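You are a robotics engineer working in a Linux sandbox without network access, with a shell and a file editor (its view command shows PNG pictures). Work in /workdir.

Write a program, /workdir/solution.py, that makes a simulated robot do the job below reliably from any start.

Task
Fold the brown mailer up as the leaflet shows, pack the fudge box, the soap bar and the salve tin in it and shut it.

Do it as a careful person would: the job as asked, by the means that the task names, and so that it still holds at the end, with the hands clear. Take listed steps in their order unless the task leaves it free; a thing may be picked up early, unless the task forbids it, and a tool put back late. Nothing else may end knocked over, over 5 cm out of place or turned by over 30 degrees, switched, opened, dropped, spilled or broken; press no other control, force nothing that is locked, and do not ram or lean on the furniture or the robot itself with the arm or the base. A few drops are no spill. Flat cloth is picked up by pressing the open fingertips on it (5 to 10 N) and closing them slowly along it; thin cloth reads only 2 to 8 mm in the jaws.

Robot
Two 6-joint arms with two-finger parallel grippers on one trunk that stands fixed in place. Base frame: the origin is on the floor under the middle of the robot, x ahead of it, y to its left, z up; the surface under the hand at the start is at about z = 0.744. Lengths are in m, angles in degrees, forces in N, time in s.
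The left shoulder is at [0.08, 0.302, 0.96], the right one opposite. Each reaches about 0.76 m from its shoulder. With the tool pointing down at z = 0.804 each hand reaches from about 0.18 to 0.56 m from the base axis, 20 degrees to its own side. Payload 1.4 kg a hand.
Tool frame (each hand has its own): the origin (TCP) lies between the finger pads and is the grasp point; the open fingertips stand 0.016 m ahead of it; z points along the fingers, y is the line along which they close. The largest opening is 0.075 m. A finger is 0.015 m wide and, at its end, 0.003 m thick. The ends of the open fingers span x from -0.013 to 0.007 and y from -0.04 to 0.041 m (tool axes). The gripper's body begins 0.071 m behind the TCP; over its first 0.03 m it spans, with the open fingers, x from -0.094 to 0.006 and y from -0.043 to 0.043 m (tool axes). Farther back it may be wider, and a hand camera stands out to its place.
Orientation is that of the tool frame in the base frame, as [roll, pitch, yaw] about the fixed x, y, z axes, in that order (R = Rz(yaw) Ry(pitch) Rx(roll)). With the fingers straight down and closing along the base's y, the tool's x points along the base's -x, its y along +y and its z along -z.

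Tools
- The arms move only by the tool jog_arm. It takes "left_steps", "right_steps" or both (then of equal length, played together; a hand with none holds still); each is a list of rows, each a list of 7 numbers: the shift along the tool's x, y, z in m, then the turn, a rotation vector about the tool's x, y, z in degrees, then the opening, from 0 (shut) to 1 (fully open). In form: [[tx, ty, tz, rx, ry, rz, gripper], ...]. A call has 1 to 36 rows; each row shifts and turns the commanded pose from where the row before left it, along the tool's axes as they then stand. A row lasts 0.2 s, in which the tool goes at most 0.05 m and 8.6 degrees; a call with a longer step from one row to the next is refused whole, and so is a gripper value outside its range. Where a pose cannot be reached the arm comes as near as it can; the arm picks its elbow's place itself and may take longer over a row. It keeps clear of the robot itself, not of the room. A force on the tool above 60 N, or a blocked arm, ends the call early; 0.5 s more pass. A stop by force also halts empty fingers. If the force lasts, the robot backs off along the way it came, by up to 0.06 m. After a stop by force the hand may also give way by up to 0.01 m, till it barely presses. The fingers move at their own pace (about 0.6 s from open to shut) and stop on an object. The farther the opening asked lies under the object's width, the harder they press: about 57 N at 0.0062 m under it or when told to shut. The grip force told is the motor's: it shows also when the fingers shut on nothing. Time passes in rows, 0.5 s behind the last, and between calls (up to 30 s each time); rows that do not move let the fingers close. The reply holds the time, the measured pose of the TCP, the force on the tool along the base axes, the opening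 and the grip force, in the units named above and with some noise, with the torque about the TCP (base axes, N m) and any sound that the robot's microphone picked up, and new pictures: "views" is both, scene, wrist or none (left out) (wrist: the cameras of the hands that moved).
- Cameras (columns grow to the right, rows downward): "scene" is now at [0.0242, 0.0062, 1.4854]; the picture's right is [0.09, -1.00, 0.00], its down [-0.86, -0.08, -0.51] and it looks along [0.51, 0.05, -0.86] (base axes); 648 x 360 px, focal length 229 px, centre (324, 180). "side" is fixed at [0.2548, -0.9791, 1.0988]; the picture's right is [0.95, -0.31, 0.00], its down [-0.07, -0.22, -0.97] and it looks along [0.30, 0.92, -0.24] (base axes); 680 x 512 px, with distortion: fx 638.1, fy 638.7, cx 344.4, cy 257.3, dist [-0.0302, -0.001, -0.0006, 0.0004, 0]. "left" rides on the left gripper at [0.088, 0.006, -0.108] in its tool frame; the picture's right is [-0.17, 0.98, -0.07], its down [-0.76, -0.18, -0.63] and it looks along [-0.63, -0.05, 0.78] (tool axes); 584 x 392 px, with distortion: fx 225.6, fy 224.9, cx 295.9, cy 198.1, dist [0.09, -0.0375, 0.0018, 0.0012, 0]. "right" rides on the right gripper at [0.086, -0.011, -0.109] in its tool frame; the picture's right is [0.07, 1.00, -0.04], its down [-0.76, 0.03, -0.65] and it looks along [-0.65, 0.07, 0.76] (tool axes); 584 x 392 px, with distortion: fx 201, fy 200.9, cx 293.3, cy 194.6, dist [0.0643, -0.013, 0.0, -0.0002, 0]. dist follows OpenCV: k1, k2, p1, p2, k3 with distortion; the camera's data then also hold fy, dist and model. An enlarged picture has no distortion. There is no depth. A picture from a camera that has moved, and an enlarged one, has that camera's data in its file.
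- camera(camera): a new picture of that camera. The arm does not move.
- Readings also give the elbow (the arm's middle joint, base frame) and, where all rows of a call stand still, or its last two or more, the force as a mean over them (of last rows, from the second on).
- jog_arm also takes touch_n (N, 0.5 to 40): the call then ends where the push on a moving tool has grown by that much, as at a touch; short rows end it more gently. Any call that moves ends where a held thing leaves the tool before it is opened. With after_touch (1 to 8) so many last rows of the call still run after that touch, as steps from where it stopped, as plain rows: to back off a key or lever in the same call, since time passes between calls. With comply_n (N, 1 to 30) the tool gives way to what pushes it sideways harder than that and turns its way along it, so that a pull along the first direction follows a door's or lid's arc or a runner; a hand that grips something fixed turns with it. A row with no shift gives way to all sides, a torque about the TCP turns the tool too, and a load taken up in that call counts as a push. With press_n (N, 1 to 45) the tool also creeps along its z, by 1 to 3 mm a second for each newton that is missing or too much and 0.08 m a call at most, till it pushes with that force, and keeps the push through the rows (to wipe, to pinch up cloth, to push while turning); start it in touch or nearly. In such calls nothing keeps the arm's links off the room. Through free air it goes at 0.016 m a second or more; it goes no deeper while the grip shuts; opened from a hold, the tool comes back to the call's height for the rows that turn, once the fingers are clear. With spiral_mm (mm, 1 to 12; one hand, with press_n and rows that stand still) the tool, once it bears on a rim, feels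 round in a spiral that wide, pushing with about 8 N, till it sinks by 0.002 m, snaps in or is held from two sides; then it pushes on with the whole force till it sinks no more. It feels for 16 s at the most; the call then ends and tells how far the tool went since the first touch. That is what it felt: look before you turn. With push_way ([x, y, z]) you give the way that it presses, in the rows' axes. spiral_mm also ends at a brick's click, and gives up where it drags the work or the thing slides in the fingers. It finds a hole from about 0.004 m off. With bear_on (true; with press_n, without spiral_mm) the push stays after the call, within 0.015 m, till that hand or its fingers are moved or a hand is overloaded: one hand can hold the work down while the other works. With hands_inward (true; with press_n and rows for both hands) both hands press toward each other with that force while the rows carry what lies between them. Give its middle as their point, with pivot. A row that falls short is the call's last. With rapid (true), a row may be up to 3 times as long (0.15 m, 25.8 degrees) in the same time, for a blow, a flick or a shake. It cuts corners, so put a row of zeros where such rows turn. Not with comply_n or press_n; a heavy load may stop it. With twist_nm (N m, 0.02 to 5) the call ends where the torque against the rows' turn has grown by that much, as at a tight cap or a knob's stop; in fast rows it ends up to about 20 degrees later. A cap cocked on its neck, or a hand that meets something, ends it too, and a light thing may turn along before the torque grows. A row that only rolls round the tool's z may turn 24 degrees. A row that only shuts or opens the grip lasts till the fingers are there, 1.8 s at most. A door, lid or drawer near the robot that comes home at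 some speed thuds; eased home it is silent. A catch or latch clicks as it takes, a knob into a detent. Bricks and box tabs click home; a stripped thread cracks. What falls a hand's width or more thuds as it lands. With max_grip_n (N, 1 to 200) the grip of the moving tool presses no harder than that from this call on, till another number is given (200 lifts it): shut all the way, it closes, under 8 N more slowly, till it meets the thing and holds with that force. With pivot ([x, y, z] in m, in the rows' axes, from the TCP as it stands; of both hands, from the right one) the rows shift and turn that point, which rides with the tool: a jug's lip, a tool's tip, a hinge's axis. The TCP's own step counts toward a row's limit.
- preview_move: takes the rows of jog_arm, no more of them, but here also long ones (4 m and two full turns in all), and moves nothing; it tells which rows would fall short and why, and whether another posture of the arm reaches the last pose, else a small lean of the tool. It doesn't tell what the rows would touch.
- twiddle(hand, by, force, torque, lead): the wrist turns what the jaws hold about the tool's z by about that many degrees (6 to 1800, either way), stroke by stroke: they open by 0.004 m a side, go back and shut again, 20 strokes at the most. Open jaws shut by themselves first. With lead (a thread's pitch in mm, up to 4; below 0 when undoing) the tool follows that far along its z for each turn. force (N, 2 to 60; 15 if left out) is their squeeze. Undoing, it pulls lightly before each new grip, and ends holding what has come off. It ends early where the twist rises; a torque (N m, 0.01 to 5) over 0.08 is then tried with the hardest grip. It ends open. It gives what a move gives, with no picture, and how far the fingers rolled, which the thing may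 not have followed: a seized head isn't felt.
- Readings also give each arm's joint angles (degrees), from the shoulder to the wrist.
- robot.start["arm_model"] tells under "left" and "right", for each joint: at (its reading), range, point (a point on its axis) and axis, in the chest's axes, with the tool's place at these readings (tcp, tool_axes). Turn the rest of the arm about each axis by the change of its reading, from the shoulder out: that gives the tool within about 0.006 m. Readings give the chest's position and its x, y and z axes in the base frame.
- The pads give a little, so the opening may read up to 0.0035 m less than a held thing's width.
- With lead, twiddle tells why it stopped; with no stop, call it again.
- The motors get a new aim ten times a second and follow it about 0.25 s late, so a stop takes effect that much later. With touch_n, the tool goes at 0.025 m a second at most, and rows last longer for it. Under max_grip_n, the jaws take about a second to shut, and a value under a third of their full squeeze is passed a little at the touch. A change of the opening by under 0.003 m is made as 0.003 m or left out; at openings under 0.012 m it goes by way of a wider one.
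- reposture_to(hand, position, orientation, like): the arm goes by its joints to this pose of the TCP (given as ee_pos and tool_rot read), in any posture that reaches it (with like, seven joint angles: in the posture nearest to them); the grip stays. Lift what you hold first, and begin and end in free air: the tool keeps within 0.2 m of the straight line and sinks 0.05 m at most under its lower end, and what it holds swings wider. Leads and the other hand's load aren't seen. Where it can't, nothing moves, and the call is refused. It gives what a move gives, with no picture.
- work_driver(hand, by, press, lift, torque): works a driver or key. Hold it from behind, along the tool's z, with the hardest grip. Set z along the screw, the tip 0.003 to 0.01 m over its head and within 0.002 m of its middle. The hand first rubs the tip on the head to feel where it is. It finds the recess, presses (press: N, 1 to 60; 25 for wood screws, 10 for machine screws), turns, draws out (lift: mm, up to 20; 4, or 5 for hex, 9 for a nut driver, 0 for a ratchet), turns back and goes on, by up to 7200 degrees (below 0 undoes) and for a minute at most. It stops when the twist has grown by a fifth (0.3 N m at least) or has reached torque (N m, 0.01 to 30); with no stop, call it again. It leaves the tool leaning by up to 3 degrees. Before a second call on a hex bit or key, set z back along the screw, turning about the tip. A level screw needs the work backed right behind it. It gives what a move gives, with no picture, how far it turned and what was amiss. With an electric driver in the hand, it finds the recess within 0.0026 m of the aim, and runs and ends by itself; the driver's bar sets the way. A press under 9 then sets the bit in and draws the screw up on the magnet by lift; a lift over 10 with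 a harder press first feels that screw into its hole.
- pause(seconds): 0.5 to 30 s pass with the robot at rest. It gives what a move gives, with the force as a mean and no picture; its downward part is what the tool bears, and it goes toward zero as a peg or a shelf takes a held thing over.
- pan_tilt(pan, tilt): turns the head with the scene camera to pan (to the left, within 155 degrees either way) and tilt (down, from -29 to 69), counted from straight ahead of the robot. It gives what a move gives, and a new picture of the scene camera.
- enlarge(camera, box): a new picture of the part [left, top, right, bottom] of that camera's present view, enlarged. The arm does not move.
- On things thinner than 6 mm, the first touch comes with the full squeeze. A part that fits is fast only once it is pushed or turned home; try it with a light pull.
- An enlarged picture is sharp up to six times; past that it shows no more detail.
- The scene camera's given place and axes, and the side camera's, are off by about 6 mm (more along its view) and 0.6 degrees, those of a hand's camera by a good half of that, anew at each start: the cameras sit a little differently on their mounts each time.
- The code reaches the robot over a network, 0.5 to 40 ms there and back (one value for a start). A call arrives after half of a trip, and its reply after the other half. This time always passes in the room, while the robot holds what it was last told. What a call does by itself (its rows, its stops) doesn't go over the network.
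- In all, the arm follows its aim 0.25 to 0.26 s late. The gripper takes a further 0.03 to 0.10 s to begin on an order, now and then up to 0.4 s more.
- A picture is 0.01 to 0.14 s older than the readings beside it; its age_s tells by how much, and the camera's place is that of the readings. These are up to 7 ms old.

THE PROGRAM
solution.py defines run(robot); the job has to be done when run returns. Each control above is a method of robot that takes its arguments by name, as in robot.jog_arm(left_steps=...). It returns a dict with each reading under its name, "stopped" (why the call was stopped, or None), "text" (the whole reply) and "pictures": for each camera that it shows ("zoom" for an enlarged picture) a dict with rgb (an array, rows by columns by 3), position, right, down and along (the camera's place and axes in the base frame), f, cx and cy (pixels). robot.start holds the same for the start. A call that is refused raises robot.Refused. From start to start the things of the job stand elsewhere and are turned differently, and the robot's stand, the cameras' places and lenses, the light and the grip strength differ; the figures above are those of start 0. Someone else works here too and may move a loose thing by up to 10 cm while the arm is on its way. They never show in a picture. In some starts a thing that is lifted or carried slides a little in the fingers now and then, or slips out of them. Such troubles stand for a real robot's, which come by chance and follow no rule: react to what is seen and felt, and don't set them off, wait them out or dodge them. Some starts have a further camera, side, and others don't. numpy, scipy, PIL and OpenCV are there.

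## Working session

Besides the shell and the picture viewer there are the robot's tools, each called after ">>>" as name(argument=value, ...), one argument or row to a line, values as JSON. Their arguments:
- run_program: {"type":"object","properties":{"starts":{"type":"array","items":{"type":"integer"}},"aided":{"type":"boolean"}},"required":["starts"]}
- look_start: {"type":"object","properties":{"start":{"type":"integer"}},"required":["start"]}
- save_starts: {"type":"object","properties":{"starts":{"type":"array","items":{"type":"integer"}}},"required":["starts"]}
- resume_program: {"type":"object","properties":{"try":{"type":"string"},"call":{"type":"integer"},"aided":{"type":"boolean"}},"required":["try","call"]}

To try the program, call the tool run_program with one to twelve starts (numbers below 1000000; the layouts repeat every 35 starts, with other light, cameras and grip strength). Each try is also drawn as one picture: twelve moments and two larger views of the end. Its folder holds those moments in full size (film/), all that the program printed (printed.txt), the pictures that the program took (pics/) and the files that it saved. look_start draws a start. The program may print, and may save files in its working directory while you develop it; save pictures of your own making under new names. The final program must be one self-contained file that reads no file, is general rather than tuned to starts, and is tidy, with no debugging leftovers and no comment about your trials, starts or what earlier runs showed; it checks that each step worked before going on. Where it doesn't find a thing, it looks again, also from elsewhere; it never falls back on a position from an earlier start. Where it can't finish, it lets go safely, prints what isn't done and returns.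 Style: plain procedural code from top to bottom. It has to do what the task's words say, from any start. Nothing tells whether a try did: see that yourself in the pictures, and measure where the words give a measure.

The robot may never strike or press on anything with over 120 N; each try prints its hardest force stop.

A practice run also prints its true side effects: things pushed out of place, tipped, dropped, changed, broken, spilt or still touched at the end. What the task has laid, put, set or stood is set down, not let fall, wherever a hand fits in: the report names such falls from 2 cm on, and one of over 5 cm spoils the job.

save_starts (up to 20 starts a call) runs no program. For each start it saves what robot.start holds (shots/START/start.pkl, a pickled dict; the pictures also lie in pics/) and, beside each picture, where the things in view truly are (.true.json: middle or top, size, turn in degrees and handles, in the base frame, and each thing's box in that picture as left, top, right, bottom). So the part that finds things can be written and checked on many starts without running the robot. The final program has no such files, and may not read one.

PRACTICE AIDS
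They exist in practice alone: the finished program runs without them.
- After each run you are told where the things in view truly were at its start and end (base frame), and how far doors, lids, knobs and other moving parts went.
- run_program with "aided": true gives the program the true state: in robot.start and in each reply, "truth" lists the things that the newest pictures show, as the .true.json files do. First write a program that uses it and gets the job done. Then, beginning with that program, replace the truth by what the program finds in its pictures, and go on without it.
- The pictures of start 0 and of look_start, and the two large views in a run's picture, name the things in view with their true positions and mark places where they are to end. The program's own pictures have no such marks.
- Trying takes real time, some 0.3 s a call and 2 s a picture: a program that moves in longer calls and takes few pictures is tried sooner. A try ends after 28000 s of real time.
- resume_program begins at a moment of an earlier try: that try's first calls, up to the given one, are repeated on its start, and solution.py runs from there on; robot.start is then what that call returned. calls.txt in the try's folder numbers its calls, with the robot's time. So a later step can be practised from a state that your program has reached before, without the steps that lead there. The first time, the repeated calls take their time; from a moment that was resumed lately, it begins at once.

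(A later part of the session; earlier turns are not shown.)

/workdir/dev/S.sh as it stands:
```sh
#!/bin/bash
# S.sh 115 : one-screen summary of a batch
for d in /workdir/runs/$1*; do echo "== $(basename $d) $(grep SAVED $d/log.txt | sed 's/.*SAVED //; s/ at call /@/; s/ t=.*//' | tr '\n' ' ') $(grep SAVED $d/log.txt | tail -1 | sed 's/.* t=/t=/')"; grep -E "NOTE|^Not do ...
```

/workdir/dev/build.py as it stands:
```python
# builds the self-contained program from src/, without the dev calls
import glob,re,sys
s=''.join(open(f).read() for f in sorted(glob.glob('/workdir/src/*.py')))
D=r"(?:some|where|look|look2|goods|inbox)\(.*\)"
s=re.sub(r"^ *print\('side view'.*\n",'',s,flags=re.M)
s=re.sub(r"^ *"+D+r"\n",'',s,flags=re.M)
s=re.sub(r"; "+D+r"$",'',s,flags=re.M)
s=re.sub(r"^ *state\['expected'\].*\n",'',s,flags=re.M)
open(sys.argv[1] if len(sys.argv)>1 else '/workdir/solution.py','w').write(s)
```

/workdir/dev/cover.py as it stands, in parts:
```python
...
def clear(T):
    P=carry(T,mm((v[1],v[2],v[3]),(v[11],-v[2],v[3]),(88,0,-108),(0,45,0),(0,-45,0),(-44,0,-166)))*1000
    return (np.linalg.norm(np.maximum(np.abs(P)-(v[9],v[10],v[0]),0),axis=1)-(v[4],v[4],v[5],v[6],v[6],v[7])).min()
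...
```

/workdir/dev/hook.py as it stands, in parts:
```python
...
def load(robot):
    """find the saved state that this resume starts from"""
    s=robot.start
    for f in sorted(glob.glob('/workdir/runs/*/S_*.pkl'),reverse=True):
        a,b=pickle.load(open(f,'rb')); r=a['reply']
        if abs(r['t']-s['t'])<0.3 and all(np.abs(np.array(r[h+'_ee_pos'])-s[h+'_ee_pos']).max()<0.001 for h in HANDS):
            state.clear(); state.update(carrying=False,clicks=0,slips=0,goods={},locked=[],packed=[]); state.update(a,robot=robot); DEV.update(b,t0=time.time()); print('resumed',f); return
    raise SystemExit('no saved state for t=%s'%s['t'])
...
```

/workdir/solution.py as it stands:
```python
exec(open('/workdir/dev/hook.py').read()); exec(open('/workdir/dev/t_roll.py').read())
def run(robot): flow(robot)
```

```bash
cd /workdir; python3 dev/build.py hist/171.py; dev/S.sh 171 2 | cut -c1-170 | grep -v "^   goods"; grep -h "grasp " runs/171*/log.txt | cut -d' ' -f4- | tr '\n' ';' | sed 's/seen //g;s/order //g;s/open //g;s/True //g'; echo; grep -h "landed" runs/171*/log.txt | sed 's/.*left at//;s/err.*//' | tr '\n' ' '; grep -h "FAILED" runs/171*/log.txt; sed -n '/SAVED ears/,/SAVED box/p' runs/171_start205/log.txt | tail -12 | cut -c1-500
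```

```text
== 171_start195 cal@61 clear@92 laid@128 front@161 back@199 ears@278 box@398 packed@511 wings@570 shut@622  t=817 real=1632
318 -12,46 lag -0,-0 g24 89 98 63 | 322 -16,30 lag 4,-6 g15 90 73 98 | 323 NOTE ['stopped in row 8 (left hand): the held thing left the tool; the comm
     fw=89 lwt=91 rwt=92 bw=91 l=91 t=88
== 171_start196 cal@61 clear@91 laid@108 front@141 back@180 ears@259 box@376 packed@517 wings@576 shut@627  t=779 real=1572
     lwt=93 fw=89 bw=91 t=88 l=91 rwt=94
== 171_start199 cal@61 clear@112 laid@136 front@168 back@206 ears@285 box@405 packed@518 wings@577 shut@629  t=816 real=1615
     fw=89 rwt=89 lwt=89 bw=91 l=91 t=88
== 171_start201 cal@61 clear@117 laid@144 front@176 back@215 ears@294 box@414 packed@529 wings@588 shut@640  t=786 real=1589
81 NOTE ['stopped in row 4 (left hand): the held thing left the tool; the commanded pose is now the measured one'] stopped in row 4 (left hand): the h
     lwt=92 fw=89 bw=91 l=91 rwt=92 t=88
== 171_start203 cal@61 clear@119 laid@206 front@239 back@277 ears@356 box@467 packed@582 wings@641 shut@693  t=872 real=1735
     bw=91 rwt=88 l=91 t=88 fw=89 lwt=94
== 171_start204 cal@61 clear@71 laid@131 front@163 back@201 ears@280 box@400 packed@530 wings@589 shut@640  t=809 real=1598
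     rwt=90 fw=89 bw=91 lwt=89 l=91 t=88
== 171_start205 cal@61 clear@90 laid@125 front@158 back@203 ears@282 box@405 packed@528 wings@587 shut@639  t=835 real=1658
     fw=89 lwt=93 rwt=80 bw=91 l=91 t=88
== 171_start206 cal@61 clear@71 laid@107 front@139 back@180 ears@267 box@381 packed@556 wings@615 shut@667  t=860 real=1672
     lwt=91 fw=89 rwt=92 bw=91 l=91 t=88
== 171_start207 cal@61 clear@98 laid@180 front@212 back@251 ears@330 box@456 packed@610 wings@669 shut@721  t=939 real=1781
425 -15,44 lag 2,2 g24 90 18 137 | 429 -8,28 lag 0,-6 g9 90 55 124 | 431 NOTE ['stopped in row 3 (right hand): the held thing left the tool; the comma
434 NOTE ['stopped in row 4 (right hand): the held thing left the tool; the commanded pose is now the measured one'] stopped in row 4 (right hand): th
     rwt=87 l=91 bw=91 t=88 fw=89 lwt=91
== 171_start208 cal@61 clear@131 laid@215 front@247 back@287 ears@366 box@480 packed@591 wings@650 shut@702  t=908 real=1690
     fw=89 rwt=93 bw=91 lwt=88 l=91 t=88
== 171_start209 cal@61 clear@115 laid@155 front@187 back@230 ears@309 box@429 packed@552 wings@635 shut@692  t=856 real=1750
104 NOTE ['stopped in row 4 (left hand): the held thing left the tool; the commanded pose is now the measured one'] stopped in row 4 (left hand): the 
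     bw=91 rwt=93 lwt=94 l=91 fw=89 t=88
== 171_start210 cal@61 clear@111 laid@139 front@171 back@212 ears@291 box@408 packed@519 wings@578 shut@630  t=830 real=1640
     lwt=90 l=91 t=88 bw=91 rwt=92 fw=89
41.9 38.9 38.4 F 5.3;42.7 37.7 38.2 F 6.1;44.4 43.4 44.9 F 7.3;49.8 46.8 48.2 F 7.1;49.5 47.5 47.6 F 52.8;40.3 45.3 44.9 F 3.7;40.6 38.6 38.2 F 5.3;42.3 41.3 42.5 F 8.7;49.3 47.3 48.0 F 9.5;41.0 38.0 37.6 F 5.0;42.1 40.1 41.2 F 11.4;40.9 38.9 37.8 F 3.8;41.3 40.3 41.4 F 9.7;49.7 46.7 47.3 F 7.1;42.2 42.2 41.9 F 52.2;57.0 55.0 54.6 F 11.8;40.5 38.5 38.0 F 9.5;42.0 41.0 42.5 F 9.9;56.8 53.8 54.9 F 8.1;39.6 37.6 38.0 F 3.2;40.8 40.8 42.2 F 6.3;40.2 38.2 38.0 F 3.2;40.3 41.3 42.2 F 5.9;55.7 52.7 54.7 F 6.7;41.6 40.6 40.8 F 6.4;45.3 44.3 45.4 F 5.8;44.8 44.8 44.8 F 50.9;52.2 49.2 49.8 F 7.7;40.1 39.1 38.7 F 5.7;40.1 39.1 38.7 F 6.1;41.8 40.8 43.0 F 5.6;57.4 54.4 55.4 F 6.1;40.9 39.9 39.4 F 5.2;44.0 44.0 45.5 F 6.6;54.6 52.6 53.9 F 6.7;False 56.0 47.0 46.0 F 0.1;55.5 53.5 53.7 F 55.2;53.4 50.4 50.8 F 58.1;47.9 44.9 44.6 F 7.6;45.9 45.9 46.8 F 9.1;45.4 45.4 46.8 F 6.8;54.2 49.2 50.8 F 7.0;47.9 46.9 48.0 F 5.5;52.5 50.5 50.7 F 6.6;40.7 37.7 39.0 F 7.2;41.3 39.3 39.0 F 6.2;48.7 46.7 48.0 F 6.4;52.8 49.8 50.7 F 9.8;41.8 41.8 42.4 F 6.3;42.9 40.9 41.3 F 4.6;41.0 41.0 40.6 F 9.6;40.6 41.6 42.4 F 9.5;51.6 49.6 49.8 F 55.6;44.9 43.9 44.9 F 6.4;51.9 48.9 49.5 F 10.2;43.4 40.4 40.6 F 6.2;45.0 44.0 44.9 F 6.6;52.0 49.0 49.8 F 6.8;
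 [-96.8  -0.8  66.3]   [-95.4  -3.1  64.8]   [-94.   -2.   66.2]   [-96.1   0.3  66.1]   [-95.4  -0.8  67. ]   [-96.6  -2.   66. ]   [-93.4   2.1  65.9]   [-95.1   0.8  66.1]   [-96.2  -0.5  66.2]   [-97.3  -0.2  66.2]   [-94.6   1.3  64.2]   [-92.3  -1.6  65.9]  322 -10,47 lag -2,-0 g23 89 98 63 | 326 -14,31 lag 5,-8 g8 90 59 120 | 330 -11,15 lag 5,-4 g11 90 69 109 | 331 NOTE ['heard: click, click'] None
333 -23,12 lag 10,-3 g12 90 82 98 | release 343 t=484 moved 0,-9,1.5 lfe=90 lbe=90 rfe=90 rbe=88 | err 0.1,-1.1,0.3 true liw=86 rw=0
     lfe=90 lwt=93 low=90 liw=86 lbe=90 lw=0
slide 352 t=492 moved 1,-1,0.0 fw=91 | err 0.1,-1.2,0.7 true liw=86
357 43 53 right at [199.3 -34.   53.1] err [-17.8  -3.    2.7] F [-2.3 -2.5 -0.4] gap 75.0 q [  9.  23. 123.  18.  63.  14.]
     rfe=91 row=-0 rwt=3 riw=16 rbe=90 rw=0
raise_side 368 t=514 moved 1,1,0.0 row=40 rwt=6 riw=8 | err -5.3,-1.4,-0.1 true liw=86 riw=16
raise_side 376 t=523 moved 0,0,0.3 rfe=82 row=90 rwt=15 riw=24 | err 1.2,-0.9,0.0 true liw=86 rfe=91 rwt=11
380 -13,46 lag 0,1 g24 90 17 138 | 384 -8,29 lag 1,-7 g8 90 57 122 | 388 -5,13 lag 2,-2 g10 90 69 111 | 389 NOTE ['heard: click, click'] None
391 -19,11 lag 7,-2 g13 90 80 101 | release 401 t=559 moved 1,1,-6.0 lfe=90 lbe=90 rfe=90 rbe=90 | err 1.1,-0.4,0.2 true liw=86 rwt=81 riw=98
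     rfe=90 row=90 rwt=81 riw=98 rbe=90 rw=0
SAVED box at call 405 t=561 real=1179
```

```bash
cd /workdir && cat > /tmp/a.py <<'EOF'
import glob,pickle,re
for d in sorted(glob.glob('/workdir/runs/171*')):
    T=pickle.load(open(d+'/S_packed.pkl','rb'))[1]['truth']; L=open(d+'/log.txt').read().split('\n'); out=[]
    for i,l in enumerate(L):
        if ' grasp ' in l:
            p=next(x for x in L[i:] if ' pick ' in x); n=re.search(r'pick (\w+ \w+) (.*)',p)
            w=l.split(); out.append(f"{n.group(1)[:4]} {1000*min(T[n.group(1)]['size'][:2]):.0f} o{w[-5]} {w[-3]} F{w[-1]}>{n.group(2).split()[-1].strip(')')}")
    print(d[-3:],' | '.join(out))
EOF
python3 /tmp/a.py
```

```text
195 fudg 39 o38.9 38.4 F5.3>38.4 | fudg 39 o37.7 38.2 F6.1>38.2 | soap 45 o43.4 44.9 F7.3>44.9 | salv 49 o46.8 48.2 F7.1>48.3
196 salv 49 o47.5 47.6 F52.8>47.6 | fudg 39 o45.3 44.9 F3.7>44.9 | fudg 39 o38.6 38.2 F5.3>38.2 | soap 43 o41.3 42.5 F8.7>42.5 | salv 49 o47.3 48.0 F9.5>48.0
199 fudg 39 o38.0 37.6 F5.0>37.6 | soap 42 o40.1 41.2 F11.4>41.2 | fudg 39 o38.9 37.8 F3.8>37.8 | soap 42 o40.3 41.4 F9.7>41.4 | salv 49 o46.7 47.3 F7.1>47.3
201 soap 43 o42.2 41.9 F52.2>41.9 | salv 56 o55.0 54.6 F11.8>54.6 | fudg 39 o38.5 38.0 F9.5>38.0 | soap 43 o41.0 42.5 F9.9>42.5 | salv 56 o53.8 54.9 F8.1>54.9
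203 fudg 39 o37.6 38.0 F3.2>38.0 | soap 42 o40.8 42.2 F6.3>42.2 | fudg 39 o38.2 38.0 F3.2>38.0 | soap 42 o41.3 42.2 F5.9>42.2 | salv 56 o52.7 54.7 F6.7>54.7
204 fudg 41 o40.6 40.8 F6.4>40.8 | soap 45 o44.3 45.4 F5.8>45.4 | soap 45 o44.8 44.8 F50.9>44.8 | salv 51 o49.2 49.8 F7.7>49.8
205 fudg 40 o39.1 38.7 F5.7>38.7 | fudg 40 o39.1 38.7 F6.1>38.7 | soap 43 o40.8 43.0 F5.6>43.0 | salv 56 o54.4 55.4 F6.1>55.4
206 fudg 40 o39.9 39.4 F5.2>39.4 | soap 46 o44.0 45.5 F6.6>45.5 | salv 55 o52.6 53.9 F6.7>53.9 | salv 55 o47.0 46.0 F0.1>None | salv 55 o53.5 53.7 F55.2>53.7
207 salv 52 o50.4 50.8 F58.1>50.8 | fudg 45 o44.9 44.6 F7.6>44.6 | soap 47 o45.9 46.8 F9.1>46.8 | soap 47 o45.4 46.8 F6.8>46.8 | salv 52 o49.2 50.8 F7.0>50.8
208 soap 48 o46.9 48.0 F5.5>48.0 | salv 52 o50.5 50.7 F6.6>50.7 | fudg 40 o37.7 39.0 F7.2>39.0 | fudg 40 o39.3 39.0 F6.2>39.0 | soap 48 o46.7 48.0 F6.4>48.0 | salv 52 o49.8 50.7 F9.8>50.7
209 soap 43 o41.8 42.4 F6.3>42.4 | fudg 43 o40.9 41.3 F4.6>41.3 | fudg 43 o41.0 40.6 F9.6>40.6 | soap 43 o41.6 42.4 F9.5>42.4 | salv 51 o49.6 49.8 F55.6>49.8
210 soap 45 o43.9 44.9 F6.4>44.9 | salv 51 o48.9 49.5 F10.2>49.5 | fudg 42 o40.4 40.6 F6.2>40.6 | soap 45 o44.0 44.9 F6.6>44.9 | salv 51 o49.0 49.8 F6.8>49.8
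```

```bash
cd /workdir && cat > solution.py <<'EOF'
import numpy as np
def run(robot):
    for g0 in np.arange(41,42,0.1):
        out=[]
        for g in g0-np.arange(8):
            r=robot.jog_arm(left_steps=[[1e-9,0,0,0,0,0,v/75] for v in (g+4.5,g+4.5,g,g)])
            out.append(f"{g:.1f}:{r['left_opening']*1000:.1f}/{r['left_grasp_force']}"+('CRACK' if 'crack' in r['text'] else ''))
            if r['left_grasp_force']>3: break
        print(*out)
EOF
```

```text
(no output)
```

>>> resume_program(
  try="162_start199",
  call=74,
)

```text
start 199: the program ran to its end; ended at 197 s after 80 calls; force stops 0; side effects: fudge broken; the hand isn't clear of fudge; picture: runs/172_start199/film.png
truly, at the start (base frame, m): brown mailer middle [0.372, 0.004, 0.732], turned -42.0 degrees; fudge box middle [0.382, 0.309, 0.741], turned 169.0 degrees; brown mailer inside top [0.375, 0.007, 0.734], turned -42.0 degrees; soap bar middle [0.286, 0.228, 0.741], turned 62.0 degrees; salve tin middle [0.25, -0.271, 0.74], turned -87.0 degrees; brown mailer front wall middle [0.312, -0.064, 0.732], turned to 0.0 degrees (shut 90.0, open 0.0); brown mailer right front ear middle [0.403, -0.144, 0.732], turned to -0.0 degrees (shut 90.0, open 0.0); brown mailer left front ear middle [0.222, 0.017, 0.732], turned to -0.0 degrees (shut 90.0, open 0.0); brown mailer right outer wall middle [0.47, -0.083, 0.732], turned to -0.0 degrees (shut 90.0, open 0.0); brown mailer left back ear middle [0.341, 0.152, 0.732], turned to 0.0 degrees (shut 90.0, open 0.0); brown mailer right wall top middle [0.497, -0.107, 0.732], turned to 0.0 degrees (shut 90.0, open 0.0); brown mailer left outer wall middle [0.274, 0.091, 0.732], turned to -0.0 degrees (shut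 90.0, open 0.0); brown mailer left wall top middle [0.247, 0.115, 0.732], turned to 0.0 degrees (shut 90.0, open 0.0); brown mailer left inner wall middle [0.221, 0.138, 0.732], turned to 0.0 degrees (shut 90.0, open 0.0); brown mailer right inner wall middle [0.523, -0.13, 0.732], turned to 0.0 degrees (shut 90.0, open 0.0); brown mailer back wall middle [0.433, 0.073, 0.732], turned to -0.0 degrees (shut 90.0, open 0.0)
truly, at the end (base frame, m): brown mailer middle [0.372, 0.004, 0.732], turned -42.0 degrees; fudge box middle [0.382, 0.308, 0.741], turned 169.0 degrees; brown mailer inside top [0.375, 0.007, 0.734], turned -42.0 degrees; soap bar middle [0.286, 0.228, 0.741], turned 62.0 degrees; salve tin middle [0.25, -0.271, 0.74], turned -87.0 degrees; brown mailer left lid wing middle [0.41, 0.214, 0.732], turned to 0.0 degrees (shut 90.0, open 0.0); brown mailer left back ear middle [0.341, 0.152, 0.732], turned to 0.0 degrees (shut 90.0, open 0.0); brown mailer tuck flap middle [0.55, 0.204, 0.732], turned to -0.0 degrees (shut 90.0, open 0.0); brown mailer lid middle [0.493, 0.14, 0.732], turned to -0.0 degrees (shut 90.0, open 0.0); brown mailer left inner wall middle [0.221, 0.138, 0.732], turned to 0.0 degrees (shut 90.0, open 0.0); brown mailer left wall top middle [0.247, 0.115, 0.732], turned to 0.0 degrees (shut 90.0, open 0.0); brown mailer left outer wall middle [0.274, 0.091, 0.732], turned to -0.0 degrees (shut 90.0, open 0.0); brown mailer back wall middle [0.433, 0.073, 0.732], turned to -0.0 degrees (shut 90.0, open 0.0); brown mailer right lid wing middle [0.576, 0.066, 0.732], turned to 0.0 degrees (shut 90.0, open 0.0); brown mailer left front ear middle [0.222, 0.017, 0.732], turned to -0.0 degrees (shut 90.0, open 0.0); brown mailer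 right back ear middle [0.523, -0.009, 0.732], turned to 0.0 degrees (shut 90.0, open 0.0)
truly, parts that move: brown mailer front wall turns from 90 (shut) to 0 (open) degrees: 0 at the start, 0 to 0 on the way, 0 at the end; brown mailer right front ear turns from 90 (shut) to 0 (open) degrees: -0 at the start, -0 to -0 on the way, -0 at the end; brown mailer left front ear turns from 90 (shut) to 0 (open) degrees: -0 at the start, -0 to -0 on the way, -0 at the end; brown mailer right outer wall turns from 90 (shut) to 0 (open) degrees: -0 at the start, -0 to -0 on the way, -0 at the end; brown mailer left back ear turns from 90 (shut) to 0 (open) degrees: 0 at the start, 0 to 0 on the way, 0 at the end; brown mailer right wall top turns from 90 (shut) to 0 (open) degrees: 0 at the start, 0 to 0 on the way, 0 at the end; brown mailer left outer wall turns from 90 (shut) to 0 (open) degrees: -0 at the start, -0 to -0 on the way, -0 at the end; brown mailer left wall top turns from 90 (shut) to 0 (open) degrees: 0 at the start, 0 to 0 on the way, 0 at the end
41.0:40.9/0.0 40.0:39.9/0.2 39.0:39.1/0.2 38.0:37.8/0.1CRACK 37.0:36.7/0.0 36.0:35.7/0.1 35.0:34.7/0.0 34.0:33.6/0.1
41.1:40.7/0.1 40.1:39.7/0.1 39.1:38.6/0.1 38.1:37.8/0.1 37.1:36.7/0.0 36.1:35.7/0.0 35.1:34.7/0.2 34.1:33.6/0.1
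41.2:40.7/0.1 40.2:39.7/0.0 39.2:38.6/0.1 38.2:37.8/0.0 37.2:36.7/0.1 36.2:35.7/0.0 35.2:34.7/0.1 34.2:33.6/0.1
41.3:41.8/0.0 40.3:40.7/0.1 39.3:39.7/0.0 38.3:38.6/0.2 37.3:37.8/0.0 36.3:36.7/0.0 35.3:35.7/0.0 34.3:34.7/0.0
41.4:41.8/0.0 40.4:40.7/0.0 39.4:39.7/0.0 38.4:38.6/0.0 37.4:37.8/0.1 36.4:36.7/0.1 35.4:35.7/0.2 34.4:34.7/0.1
41.5:41.8/0.0 40.5:40.7/0.0 39.5:39.7/0.1 38.5:38.6/0.2 37.5:37.8/0.1 36.5:36.7/0.1 35.5:35.7/0.1 34.5:34.7/0.0
41.6:41.8/0.0 40.6:40.7/0.1 39.6:39.7/0.0 38.6:38.6/0.1 37.6:37.8/0.2 36.6:36.7/0.0 35.6:35.7/0.1 34.6:34.7/0.0
41.7:41.8/0.1 40.7:40.7/0.1 39.7:39.7/0.1 38.7:38.6/0.0 37.7:37.8/0.1 36.7:36.7/0.1 35.7:35.7/0.1 34.7:34.7/0.2
41.8:41.8/0.0 40.8:40.7/0.0 39.8:39.7/0.2 38.8:38.6/0.1 37.8:37.8/0.0 36.8:36.7/0.0 35.8:35.7/0.1 34.8:34.7/0.1
41.9:41.8/0.0 40.9:40.7/0.0 39.9:39.7/0.1 38.9:38.6/0.1 37.9:37.8/0.0 36.9:36.7/0.2 35.9:35.7/0.1 34.9:34.7/0.0
```

```bash
cd /workdir; cat > solution.py <<'EOF'
import numpy as np
def run(robot):
    def go(gs,dz=0,**k):
        r=robot.jog_arm(left_steps=[[0,0,dz,0,0,0,v/75] for v in gs],**k)
        return r,f"{r['left_opening']*1000:.1f}/{r['left_grasp_force']}"+('CRACK' if 'crack' in r['text'] else '')
    go([75]*2,-0.025)
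    for cap in (1,2,3,5,7.5,10):
        r0,_=go([75]*3,max_grip_n=200); r,s=go([0],0.0002,max_grip_n=cap); r2,s2=go([0],-0.0002,max_grip_n=cap); print('cap',cap,round(r['t']-r0['t'],2),s,round(r2['t']-r['t'],2),s2)
    go([64]*3,max_grip_n=200); go([64]*4,0.0125)
    for cap in (1,2,3):
        for g in np.arange(44,50,0.7):
            go([g]*2,max_grip_n=200); a=go([0]*3,max_grip_n=cap)[1]; b=go([0]*3,max_grip_n=cap)[1]; c=go([0]*3,max_grip_n=4)[1]; print(cap,a,b,c,end=' | ')
            if 'CRACK' in a+b+c: return
        print()
EOF
```

```text
(no output)
```

>>> resume_program(
  try="162_start199",
  call=74,
)

```text
start 199: the program ran to its end; ended at 131 s after 25 calls; force stops 0; side effects: fudge broken; fudge is still touched; picture: runs/173_start199/film.png
truly, at the start (base frame, m): brown mailer middle [0.372, 0.004, 0.732], turned -42.0 degrees; fudge box middle [0.382, 0.309, 0.741], turned 169.0 degrees; brown mailer inside top [0.375, 0.007, 0.734], turned -42.0 degrees; soap bar middle [0.286, 0.228, 0.741], turned 62.0 degrees; salve tin middle [0.25, -0.271, 0.74], turned -87.0 degrees; brown mailer front wall middle [0.312, -0.064, 0.732], turned to 0.0 degrees (shut 90.0, open 0.0); brown mailer right front ear middle [0.403, -0.144, 0.732], turned to -0.0 degrees (shut 90.0, open 0.0); brown mailer left front ear middle [0.222, 0.017, 0.732], turned to -0.0 degrees (shut 90.0, open 0.0); brown mailer right outer wall middle [0.47, -0.083, 0.732], turned to -0.0 degrees (shut 90.0, open 0.0); brown mailer left back ear middle [0.341, 0.152, 0.732], turned to 0.0 degrees (shut 90.0, open 0.0); brown mailer right wall top middle [0.497, -0.107, 0.732], turned to 0.0 degrees (shut 90.0, open 0.0); brown mailer left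 outer wall middle [0.274, 0.091, 0.732], turned to -0.0 degrees (shut 90.0, open 0.0); brown mailer left wall top middle [0.247, 0.115, 0.732], turned to 0.0 degrees (shut 90.0, open 0.0); brown mailer left inner wall middle [0.221, 0.138, 0.732], turned to 0.0 degrees (shut 90.0, open 0.0); brown mailer right inner wall middle [0.523, -0.13, 0.732], turned to 0.0 degrees (shut 90.0, open 0.0); brown mailer back wall middle [0.433, 0.073, 0.732], turned to -0.0 degrees (shut 90.0, open 0.0)
truly, at the end (base frame, m): brown mailer middle [0.372, 0.004, 0.732], turned -42.0 degrees; fudge box middle [0.383, 0.31, 0.741], turned 169.0 degrees; brown mailer inside top [0.375, 0.007, 0.734], turned -42.0 degrees; soap bar middle [0.286, 0.228, 0.741], turned 62.0 degrees; salve tin middle [0.25, -0.271, 0.74], turned -87.0 degrees; brown mailer left lid wing middle [0.41, 0.214, 0.732], turned to 0.0 degrees (shut 90.0, open 0.0); brown mailer left back ear middle [0.341, 0.152, 0.732], turned to 0.0 degrees (shut 90.0, open 0.0); brown mailer tuck flap middle [0.55, 0.204, 0.732], turned to -0.0 degrees (shut 90.0, open 0.0); brown mailer lid middle [0.493, 0.14, 0.732], turned to -0.0 degrees (shut 90.0, open 0.0); brown mailer left inner wall middle [0.221, 0.138, 0.732], turned to 0.0 degrees (shut 90.0, open 0.0); brown mailer left wall top middle [0.247, 0.115, 0.732], turned to 0.0 degrees (shut 90.0, open 0.0); brown mailer left outer wall middle [0.274, 0.091, 0.732], turned to -0.0 degrees (shut 90.0, open 0.0); brown mailer back wall middle [0.433, 0.073, 0.732], turned to -0.0 degrees (shut 90.0, open 0.0); brown mailer right lid wing middle [0.576, 0.066, 0.732], turned to 0.0 degrees (shut 90.0, open 0.0); brown mailer left front ear middle [0.222, 0.017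, 0.732], turned to -0.0 degrees (shut 90.0, open 0.0); brown mailer right back ear middle [0.523, -0.009, 0.732], turned to 0.0 degrees (shut 90.0, open 0.0)
truly, parts that move: brown mailer front wall turns from 90 (shut) to 0 (open) degrees: 0 at the start, 0 to 0 on the way, 0 at the end; brown mailer right front ear turns from 90 (shut) to 0 (open) degrees: -0 at the start, -0 to -0 on the way, -0 at the end; brown mailer left front ear turns from 90 (shut) to 0 (open) degrees: -0 at the start, -0 to -0 on the way, -0 at the end; brown mailer right outer wall turns from 90 (shut) to 0 (open) degrees: -0 at the start, -0 to -0 on the way, -0 at the end; brown mailer left back ear turns from 90 (shut) to 0 (open) degrees: 0 at the start, 0 to 0 on the way, 0 at the end; brown mailer right wall top turns from 90 (shut) to 0 (open) degrees: 0 at the start, 0 to 0 on the way, 0 at the end; brown mailer left outer wall turns from 90 (shut) to 0 (open) degrees: -0 at the start, -0 to -0 on the way, -0 at the end; brown mailer left wall top turns from 90 (shut) to 0 (open) degrees: 0 at the start, 0 to 0 on the way, 0 at the end
cap 1 5.1 0.0/0.0 0.8 0.0/0.0
cap 2 5.1 0.0/0.1 0.8 0.0/0.0
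cap 3 5.3 0.0/0.0 0.7 0.0/0.0
cap 5 5.3 0.0/0.0 0.7 0.0/0.1
cap 7.5 5.1 0.0/0.0 0.7 0.0/0.0
cap 10 5.1 0.0/0.1 0.7 0.0/0.1
1 38.6/1.1 38.6/0.3 33.0/18.4CRACK |
```

```bash
cd /workdir && cat > solution.py <<'EOF'
import numpy as np
def run(robot):
    def go(gs,dz=0,**k):
        r=robot.jog_arm(left_steps=[[0,0,dz,0,0,0,v/75] for v in gs],**k)
        return r,f"{r['left_opening']*1000:.1f}/{r['left_grasp_force']}"+('CRACK' if 'crack' in r['text'] else '')
    for cap in (2,3):
        print('cap',cap,end=': ')
        for g in np.arange(43,68,1):
            r0,_=go([g]*2,max_grip_n=200); r,a=go([0]*1,max_grip_n=cap); print(g,f"{r['t']-r0['t']:.1f}s",a,end='|')
            if 'CRACK' in a: return
        print()
EOF
```

```text
(no output)
```

>>> resume_program(
  try="162_start199",
  call=74,
)

```text
start 199: the program ran to its end; ended at 130 s after 38 calls; force stops 0; side effects: fudge broken; fudge is still touched; picture: runs/174_start199/film.png
truly, at the start (base frame, m): brown mailer middle [0.372, 0.004, 0.732], turned -42.0 degrees; fudge box middle [0.382, 0.309, 0.741], turned 169.0 degrees; brown mailer inside top [0.375, 0.007, 0.734], turned -42.0 degrees; soap bar middle [0.286, 0.228, 0.741], turned 62.0 degrees; salve tin middle [0.25, -0.271, 0.74], turned -87.0 degrees; brown mailer front wall middle [0.312, -0.064, 0.732], turned to 0.0 degrees (shut 90.0, open 0.0); brown mailer right front ear middle [0.403, -0.144, 0.732], turned to -0.0 degrees (shut 90.0, open 0.0); brown mailer left front ear middle [0.222, 0.017, 0.732], turned to -0.0 degrees (shut 90.0, open 0.0); brown mailer right outer wall middle [0.47, -0.083, 0.732], turned to -0.0 degrees (shut 90.0, open 0.0); brown mailer left back ear middle [0.341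, 0.152, 0.732], turned to 0.0 degrees (shut 90.0, open 0.0); brown mailer right wall top middle [0.497, -0.107, 0.732], turned to 0.0 degrees (shut 90.0, open 0.0); brown mailer left outer wall middle [0.274, 0.091, 0.732], turned to -0.0 degrees (shut 90.0, open 0.0); brown mailer left wall top middle [0.247, 0.115, 0.732], turned to 0.0 degrees (shut 90.0, open 0.0); brown mailer left inner wall middle [0.221, 0.138, 0.732], turned to 0.0 degrees (shut 90.0, open 0.0); brown mailer right inner wall middle [0.523, -0.13, 0.732], turned to 0.0 degrees (shut 90.0, open 0.0); brown mailer back wall middle [0.433, 0.073, 0.732], turned to -0.0 degrees (shut 90.0, open 0.0)
truly, at the end (base frame, m): brown mailer middle [0.372, 0.004, 0.732], turned -42.0 degrees; fudge box middle [0.382, 0.309, 0.741], turned 169.0 degrees; brown mailer inside top [0.375, 0.007, 0.734], turned -42.0 degrees; soap bar middle [0.286, 0.228, 0.741], turned 62.0 degrees; salve tin middle [0.25, -0.271, 0.74], turned -87.0 degrees; brown mailer left lid wing middle [0.41, 0.214, 0.732], turned to 0.0 degrees (shut 90.0, open 0.0); brown mailer left back ear middle [0.341, 0.152, 0.732], turned to 0.0 degrees (shut 90.0, open 0.0); brown mailer tuck flap middle [0.55, 0.204, 0.732], turned to -0.0 degrees (shut 90.0, open 0.0); brown mailer lid middle [0.493, 0.14, 0.732], turned to -0.0 degrees (shut 90.0, open 0.0); brown mailer left inner wall middle [0.221, 0.138, 0.732], turned to 0.0 degrees (shut 90.0, open 0.0); brown mailer left wall top middle [0.247, 0.115, 0.732], turned to 0.0 degrees (shut 90.0, open 0.0); brown mailer left outer wall middle [0.274, 0.091, 0.732], turned to -0.0 degrees (shut 90.0, open 0.0); brown mailer back wall middle [0.433, 0.073, 0.732], turned to -0.0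 degrees (shut 90.0, open 0.0); brown mailer right lid wing middle [0.576, 0.066, 0.732], turned to 0.0 degrees (shut 90.0, open 0.0); brown mailer left front ear middle [0.222, 0.017, 0.732], turned to -0.0 degrees (shut 90.0, open 0.0); brown mailer right back ear middle [0.523, -0.009, 0.732], turned to 0.0 degrees (shut 90.0, open 0.0)
truly, parts that move: brown mailer front wall turns from 90 (shut) to 0 (open) degrees: 0 at the start, 0 to 0 on the way, 0 at the end; brown mailer right front ear turns from 90 (shut) to 0 (open) degrees: -0 at the start, -0 to -0 on the way, -0 at the end; brown mailer left front ear turns from 90 (shut) to 0 (open) degrees: -0 at the start, -0 to -0 on the way, -0 at the end; brown mailer right outer wall turns from 90 (shut) to 0 (open) degrees: -0 at the start, -0 to -0 on the way, -0 at the end; brown mailer left back ear turns from 90 (shut) to 0 (open) degrees: 0 at the start, 0 to 0 on the way, 0 at the end; brown mailer right wall top turns from 90 (shut) to 0 (open) degrees: 0 at the start, 0 to 0 on the way, 0 at the end; brown mailer left outer wall turns from 90 (shut) to 0 (open) degrees: -0 at the start, -0 to -0 on the way, -0 at the end; brown mailer left wall top turns from 90 (shut) to 0 (open) degrees: 0 at the start, 0 to 0 on the way, 0 at the end
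cap 2: 43 0.9s 37.8/4.2|44 1.2s 37.6/4.7|45 1.1s 37.0/7.1|46 1.3s 37.6/3.3|47 1.3s 38.0/1.5|48 1.3s 38.2/1.4|49 1.4s 37.8/2.5|50 1.5s 38.0/1.4|51 1.5s 38.2/1.3|52 1.8s 37.8/2.5|53 1.5s 38.0/1.4|54 2.0s 37.2/6.4|55 1.9s 37.8/2.7|56 1.9s 38.0/2.3|57 2.1s 37.2/6.8|58 1.9s 37.8/3.5|59 2.2s 37.4/4.2|60 2.3s 36.3/18.9|61 2.3s 34.0/10.7CRACK|
```

```bash
cd /workdir && cat > solution.py <<'EOF'
import numpy as np
def run(robot):
    def go(gs,dz=0,**k):
        r=robot.jog_arm(left_steps=[[0,0,dz,0,0,0,v/75] for v in gs],**k)
        return r
    go([75]*2,-0.025); rng=np.random.default_rng(1)
    for cap,n,step in ((2,120,6),(2,40,3.2),(2,30,2),(2,30,1),(200,20,2),(200,20,1)):
        o=[];t=[]
        for i in range(n):
            g=rng.uniform(40,50); r0=go([g+8,g+8,g,g],max_grip_n=200); g=r0['left_opening']*1000; r=go([g-step],max_grip_n=cap); o.append(g-step-1000*r['left_opening']); t.append(r['t']-r0['t'])
        v,c=np.unique(np.round(np.array(o)*2)/2,return_counts=True); print(cap,step,dict(zip(v.tolist(),c.tolist())),'t',np.round(np.percentile(t,(0,50,100)),1))
EOF
```

```text
(no output)
```

>>> resume_program(
  try="162_start199",
  call=74,
)

```text
start 199: the program ran to its end; ended at 763 s after 521 calls; force stops 0; side effects: none; picture: runs/175_start199/film.png
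truly, at the start (base frame, m): brown mailer middle [0.372, 0.004, 0.732], turned -42.0 degrees; fudge box middle [0.382, 0.309, 0.741], turned 169.0 degrees; brown mailer inside top [0.375, 0.007, 0.734], turned -42.0 degrees; soap bar middle [0.286, 0.228, 0.741], turned 62.0 degrees; salve tin middle [0.25, -0.271, 0.74], turned -87.0 degrees; brown mailer front wall middle [0.312, -0.064, 0.732], turned to 0.0 degrees (shut 90.0, open 0.0); brown mailer right front ear middle [0.403, -0.144, 0.732], turned to -0.0 degrees (shut 90.0, open 0.0); brown mailer left front ear middle [0.222, 0.017, 0.732], turned to -0.0 degrees (shut 90.0, open 0.0); brown mailer right outer wall middle [0.47, -0.083, 0.732], turned to -0.0 degrees (shut 90.0, open 0.0); brown mailer left back ear middle [0.341, 0.152, 0.732], turned to 0.0 degrees (shut 90.0, open 0.0); brown mailer right wall top middle [0.497, -0.107, 0.732], turned to 0.0 degrees (shut 90.0, open 0.0); brown mailer left outer wall middle [0.274, 0.091, 0.732], turned to -0.0 degrees (shut 90.0, open 0.0); brown mailer left wall top middle [0.247, 0.115, 0.732], turned to 0.0 degrees (shut 90.0, open 0.0); brown mailer left inner wall middle [0.221, 0.138, 0.732], turned to 0.0 degrees (shut 90.0, open 0.0); brown mailer right inner wall middle [0.523, -0.13, 0.732], turned to 0.0 degrees (shut 90.0, open 0.0); brown mailer back wall middle [0.433, 0.073, 0.732], turned to -0.0 degrees (shut 90.0, open 0.0)
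truly, at the end (base frame, m): brown mailer middle [0.372, 0.004, 0.732], turned -42.0 degrees; fudge box middle [0.382, 0.309, 0.741], turned 169.0 degrees; brown mailer inside top [0.375, 0.007, 0.734], turned -42.0 degrees; soap bar middle [0.286, 0.228, 0.741], turned 62.0 degrees; salve tin middle [0.25, -0.271, 0.74], turned -87.0 degrees; brown mailer left lid wing middle [0.41, 0.214, 0.732], turned to 0.0 degrees (shut 90.0, open 0.0); brown mailer left back ear middle [0.341, 0.152, 0.732], turned to 0.0 degrees (shut 90.0, open 0.0); brown mailer lid middle [0.493, 0.14, 0.732], turned to -0.0 degrees (shut 90.0, open 0.0); brown mailer tuck flap middle [0.55, 0.204, 0.732], turned to -0.0 degrees (shut 90.0, open 0.0); brown mailer left inner wall middle [0.221, 0.138, 0.732], turned to 0.0 degrees (shut 90.0, open 0.0); brown mailer left wall top middle [0.247, 0.115, 0.732], turned to 0.0 degrees (shut 90.0, open 0.0); brown mailer left outer wall middle [0.274, 0.091, 0.732], turned to -0.0 degrees (shut 90.0, open 0.0); brown mailer back wall middle [0.433, 0.073, 0.732], turned to -0.0 degrees (shut 90.0, open 0.0); brown mailer right lid wing middle [0.576, 0.066, 0.732], turned to 0.0 degrees (shut 90.0, open 0.0); brown mailer left front ear middle [0.222, 0.017, 0.732], turned to -0.0 degrees (shut 90.0, open 0.0); brown mailer right back ear middle [0.523, -0.009, 0.732], turned to 0.0 degrees (shut 90.0, open 0.0)
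truly, parts that move: brown mailer front wall turns from 90 (shut) to 0 (open) degrees: 0 at the start, 0 to 0 on the way, 0 at the end; brown mailer right front ear turns from 90 (shut) to 0 (open) degrees: -0 at the start, -0 to -0 on the way, -0 at the end; brown mailer left front ear turns from 90 (shut) to 0 (open) degrees: -0 at the start, -0 to -0 on the way, -0 at the end; brown mailer right outer wall turns from 90 (shut) to 0 (open) degrees: -0 at the start, -0 to -0 on the way, -0 at the end; brown mailer left back ear turns from 90 (shut) to 0 (open) degrees: 0 at the start, 0 to 0 on the way, 0 at the end; brown mailer right wall top turns from 90 (shut) to 0 (open) degrees: 0 at the start, 0 to 0 on the way, 0 at the end; brown mailer left outer wall turns from 90 (shut) to 0 (open) degrees: -0 at the start, -0 to -0 on the way, -0 at the end; brown mailer left wall top turns from 90 (shut) to 0 (open) degrees: 0 at the start, 0 to 0 on the way, 0 at the end
2 6 {-0.0: 81, 1.0: 39} t [0.7 0.9 1.1]
2 3.2 {-0.5: 7, 0.0: 17, 1.0: 16} t [0.7 1.2 1.3]
2 2 {-1.0: 5, 1.0: 22, 2.0: 3} t [0.7 1.2 1.3]
2 1 {-1.0: 2, -0.5: 1, 0.0: 5, 1.0: 1, 2.0: 21} t [0.7 1.2 1.3]
200 2 {1.0: 20} t [0.7 1.2 1.3]
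200 1 {-1.0: 20} t [0.7 0.7 0.8]
```

```bash
cd /workdir; cat > solution.py <<'EOF'
import numpy as np
def run(robot):
    rng=np.random.default_rng(1)
    for cap,thr in ((3.5,2.5),(5,3)):
        out=[]
        for i in range(60):
            for g in rng.uniform(40,41)-np.arange(8):
                r=robot.jog_arm(left_steps=[[1e-9,0,0,0,0,0,v/75] for v in (g+4.5,g+4.5,g,g)],max_grip_n=cap)
                if 'crack' in r['text']: print('CRACK',cap,i,g,r['left_opening'],r['left_grasp_force'],out); return
                if r['left_grasp_force']>thr: break
            out.append(r['left_grasp_force'])
        print(cap,np.percentile(out,(0,10,25,50,75,90,95,100)))
    for i in range(40):
        g=37-i*0.12
        r=robot.jog_arm(left_steps=[[0,0,0,0,0,0,v/75] for v in (42,42,g,g)],max_grip_n=7.9)
        r2=robot.jog_arm(left_steps=[[0,0,0,0,0,0,g/75]],max_grip_n=200)
        print(f"{r['left_grasp_force']}>{r2['left_grasp_force']}",end=' ')
        if 'crack' in r['text']+r2['text']: print('CRACK',g,'crack' in r['text']); return
EOF
```

```text
(no output)
```

>>> resume_program(
  try="162_start199",
  call=74,
)

```text
start 199: the program ran to its end; ended at 157 s after 52 calls; force stops 0; side effects: fudge broken; the hand isn't clear of fudge; picture: runs/176_start199/film.png
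truly, at the start (base frame, m): brown mailer middle [0.372, 0.004, 0.732], turned -42.0 degrees; fudge box middle [0.382, 0.309, 0.741], turned 169.0 degrees; brown mailer inside top [0.375, 0.007, 0.734], turned -42.0 degrees; soap bar middle [0.286, 0.228, 0.741], turned 62.0 degrees; salve tin middle [0.25, -0.271, 0.74], turned -87.0 degrees; brown mailer front wall middle [0.312, -0.064, 0.732], turned to 0.0 degrees (shut 90.0, open 0.0); brown mailer right front ear middle [0.403, -0.144, 0.732], turned to -0.0 degrees (shut 90.0, open 0.0); brown mailer left front ear middle [0.222, 0.017, 0.732], turned to -0.0 degrees (shut 90.0, open 0.0); brown mailer right outer wall middle [0.47, -0.083, 0.732], turned to -0.0 degrees (shut 90.0, open 0.0); brown mailer left back ear middle [0.341, 0.152, 0.732], turned to 0.0 degrees (shut 90.0, open 0.0); brown mailer right wall top middle [0.497, -0.107, 0.732], turned to 0.0 degrees (shut 90.0, open 0.0); brown mailer left outer wall middle [0.274, 0.091, 0.732], turned to -0.0 degrees (shut 90.0, open 0.0); brown mailer left wall top middle [0.247, 0.115, 0.732], turned to 0.0 degrees (shut 90.0, open 0.0); brown mailer left inner wall middle [0.221, 0.138, 0.732], turned to 0.0 degrees (shut 90.0, open 0.0); brown mailer right inner wall middle [0.523, -0.13, 0.732], turned to 0.0 degrees (shut 90.0, open 0.0); brown mailer back wall middle [0.433, 0.073, 0.732], turned to -0.0 degrees (shut 90.0, open 0.0)
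truly, at the end (base frame, m): brown mailer middle [0.372, 0.004, 0.732], turned -42.0 degrees; fudge box middle [0.383, 0.308, 0.741], turned 169.0 degrees; brown mailer inside top [0.375, 0.007, 0.734], turned -42.0 degrees; soap bar middle [0.286, 0.228, 0.741], turned 62.0 degrees; salve tin middle [0.25, -0.271, 0.74], turned -87.0 degrees; brown mailer left lid wing middle [0.41, 0.214, 0.732], turned to 0.0 degrees (shut 90.0, open 0.0); brown mailer left back ear middle [0.341, 0.152, 0.732], turned to 0.0 degrees (shut 90.0, open 0.0); brown mailer tuck flap middle [0.55, 0.204, 0.732], turned to -0.0 degrees (shut 90.0, open 0.0); brown mailer lid middle [0.493, 0.14, 0.732], turned to -0.0 degrees (shut 90.0, open 0.0); brown mailer left inner wall middle [0.221, 0.138, 0.732], turned to 0.0 degrees (shut 90.0, open 0.0); brown mailer left wall top middle [0.247, 0.115, 0.732], turned to 0.0 degrees (shut 90.0, open 0.0); brown mailer left outer wall middle [0.274, 0.091, 0.732], turned to -0.0 degrees (shut 90.0, open 0.0); brown mailer back wall middle [0.433, 0.073, 0.732], turned to -0.0 degrees (shut 90.0, open 0.0); brown mailer right lid wing middle [0.576, 0.066, 0.732], turned to 0.0 degrees (shut 90.0, open 0.0); brown mailer left front ear middle [0.222, 0.017, 0.732], turned to -0.0 degrees (shut 90.0, open 0.0); brown mailer right back ear middle [0.523, -0.009, 0.732], turned to 0.0 degrees (shut 90.0, open 0.0)
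truly, parts that move: brown mailer front wall turns from 90 (shut) to 0 (open) degrees: 0 at the start, 0 to 0 on the way, 0 at the end; brown mailer right front ear turns from 90 (shut) to 0 (open) degrees: -0 at the start, -0 to -0 on the way, -0 at the end; brown mailer left front ear turns from 90 (shut) to 0 (open) degrees: -0 at the start, -0 to -0 on the way, -0 at the end; brown mailer right outer wall turns from 90 (shut) to 0 (open) degrees: -0 at the start, -0 to -0 on the way, -0 at the end; brown mailer left back ear turns from 90 (shut) to 0 (open) degrees: 0 at the start, 0 to 0 on the way, 0 at the end; brown mailer right wall top turns from 90 (shut) to 0 (open) degrees: 0 at the start, 0 to 0 on the way, 0 at the end; brown mailer left outer wall turns from 90 (shut) to 0 (open) degrees: -0 at the start, -0 to -0 on the way, -0 at the end; brown mailer left wall top turns from 90 (shut) to 0 (open) degrees: 0 at the start, 0 to 0 on the way, 0 at the end
CRACK 3.5 10 35.75351310867481 0.0361 0.2 [4.3, 4.0, 8.1, 6.3, 6.7, 4.8, 5.0, 5.4, 4.9, 4.8]
```

```bash
cd /workdir && cat > solution.py <<'EOF'
import numpy as np
def run(robot):
    rng=np.random.default_rng(1)
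    for cap in (3,4):
        out=[]
        for i in range(100):
            g=rng.uniform(44,64)
            r0=robot.jog_arm(left_steps=[[0,0,0,0,0,0,g/75]]*3,max_grip_n=200)
            r=robot.jog_arm(left_steps=[[1e-12,0,0,0,0,0,0]]*16,max_grip_n=cap)
            if 'crack' in r['text']+r0['text']: print('CRACK',cap,i,g,r['t']-r0['t'],r['left_opening'],r['left_grasp_force'],[o[0] for o in out]); return
            out.append((r['left_grasp_force'],1000*r['left_opening'],r['t']-r0['t']))
        print(cap,np.round(np.percentile(out,(0,10,25,50,75,90,95,100),0).T,1))
EOF
```

```text
(no output)
```

>>> resume_program(
  try="162_start199",
  call=74,
)

```text
start 199: the program ran to its end; ended at 81 s after 2 calls; force stops 0; side effects: fudge broken; fudge is still touched; picture: runs/177_start199/film.png
truly, at the start (base frame, m): brown mailer middle [0.372, 0.004, 0.732], turned -42.0 degrees; fudge box middle [0.382, 0.309, 0.741], turned 169.0 degrees; brown mailer inside top [0.375, 0.007, 0.734], turned -42.0 degrees; soap bar middle [0.286, 0.228, 0.741], turned 62.0 degrees; salve tin middle [0.25, -0.271, 0.74], turned -87.0 degrees; brown mailer front wall middle [0.312, -0.064, 0.732], turned to 0.0 degrees (shut 90.0, open 0.0); brown mailer right front ear middle [0.403, -0.144, 0.732], turned to -0.0 degrees (shut 90.0, open 0.0); brown mailer left front ear middle [0.222, 0.017, 0.732], turned to -0.0 degrees (shut 90.0, open 0.0); brown mailer right outer wall middle [0.47, -0.083, 0.732], turned to -0.0 degrees (shut 90.0, open 0.0); brown mailer left back ear middle [0.341, 0.152, 0.732], turned to 0.0 degrees (shut 90.0, open 0.0); brown mailer right wall top middle [0.497, -0.107, 0.732], turned to 0.0 degrees (shut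 90.0, open 0.0); brown mailer left outer wall middle [0.274, 0.091, 0.732], turned to -0.0 degrees (shut 90.0, open 0.0); brown mailer left wall top middle [0.247, 0.115, 0.732], turned to 0.0 degrees (shut 90.0, open 0.0); brown mailer left inner wall middle [0.221, 0.138, 0.732], turned to 0.0 degrees (shut 90.0, open 0.0); brown mailer right inner wall middle [0.523, -0.13, 0.732], turned to 0.0 degrees (shut 90.0, open 0.0); brown mailer back wall middle [0.433, 0.073, 0.732], turned to -0.0 degrees (shut 90.0, open 0.0)
truly, at the end (base frame, m): brown mailer middle [0.372, 0.004, 0.732], turned -42.0 degrees; fudge box middle [0.382, 0.308, 0.741], turned 169.0 degrees; brown mailer inside top [0.375, 0.007, 0.734], turned -42.0 degrees; soap bar middle [0.286, 0.228, 0.741], turned 62.0 degrees; salve tin middle [0.25, -0.271, 0.74], turned -87.0 degrees; brown mailer left lid wing middle [0.41, 0.214, 0.732], turned to 0.0 degrees (shut 90.0, open 0.0); brown mailer left back ear middle [0.341, 0.152, 0.732], turned to 0.0 degrees (shut 90.0, open 0.0); brown mailer tuck flap middle [0.55, 0.204, 0.732], turned to -0.0 degrees (shut 90.0, open 0.0); brown mailer lid middle [0.493, 0.14, 0.732], turned to -0.0 degrees (shut 90.0, open 0.0); brown mailer left inner wall middle [0.221, 0.138, 0.732], turned to 0.0 degrees (shut 90.0, open 0.0); brown mailer left wall top middle [0.247, 0.115, 0.732], turned to 0.0 degrees (shut 90.0, open 0.0); brown mailer left outer wall middle [0.274, 0.091, 0.732], turned to -0.0 degrees (shut 90.0, open 0.0); brown mailer back wall middle [0.433, 0.073, 0.732], turned to -0.0 degrees (shut 90.0, open 0.0); brown mailer right lid wing middle [0.576, 0.066, 0.732], turned to 0.0 degrees (shut 90.0, open 0.0); brown mailer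 left front ear middle [0.222, 0.017, 0.732], turned to -0.0 degrees (shut 90.0, open 0.0); brown mailer right back ear middle [0.523, -0.009, 0.732], turned to 0.0 degrees (shut 90.0, open 0.0)
truly, parts that move: brown mailer front wall turns from 90 (shut) to 0 (open) degrees: 0 at the start, 0 to 0 on the way, 0 at the end; brown mailer right front ear turns from 90 (shut) to 0 (open) degrees: -0 at the start, -0 to -0 on the way, -0 at the end; brown mailer left front ear turns from 90 (shut) to 0 (open) degrees: -0 at the start, -0 to -0 on the way, -0 at the end; brown mailer right outer wall turns from 90 (shut) to 0 (open) degrees: -0 at the start, -0 to -0 on the way, -0 at the end; brown mailer left back ear turns from 90 (shut) to 0 (open) degrees: 0 at the start, 0 to 0 on the way, 0 at the end; brown mailer right wall top turns from 90 (shut) to 0 (open) degrees: 0 at the start, 0 to 0 on the way, 0 at the end; brown mailer left outer wall turns from 90 (shut) to 0 (open) degrees: -0 at the start, -0 to -0 on the way, -0 at the end; brown mailer left wall top turns from 90 (shut) to 0 (open) degrees: 0 at the start, 0 to 0 on the way, 0 at the end
CRACK 3 0 54.236432494005136 2.700000000000003 0.0351 6.0 []
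```

```bash
cd /workdir && cat > solution.py <<'EOF'
import numpy as np
def run(robot):
    rng=np.random.default_rng(1); log=[]
    def go(gs,cap):
        r=robot.jog_arm(left_steps=[[0,0,0,0,0,0,g/75] for g in gs],max_grip_n=cap)
        log.append(f"{gs[-1]:.1f}:{1000*r['left_opening']:.1f}/{r['left_grasp_force']}")
        if 'crack' in r['text']: print('CRACK',cap,len(log),log[-8:]); raise SystemExit
        return r['left_grasp_force'],1000*r['left_opening']
    try:
        for cap,b in ((1,38.2),(7,38.2),(1,37.7),(7,37.7),(1,37.2),(1,0),(2,37.2),(7,37.2),(1.5,0)):
            out=[]; log.clear()
            for i in range(40):
                go([rng.uniform(43,46)]*2,200); out.append(go([b]*4,cap))
            print(cap,b,*np.round(np.percentile(out,(0,25,50,75,90,100),0).T,1))
    except SystemExit: pass
EOF
```

```text
(no output)
```

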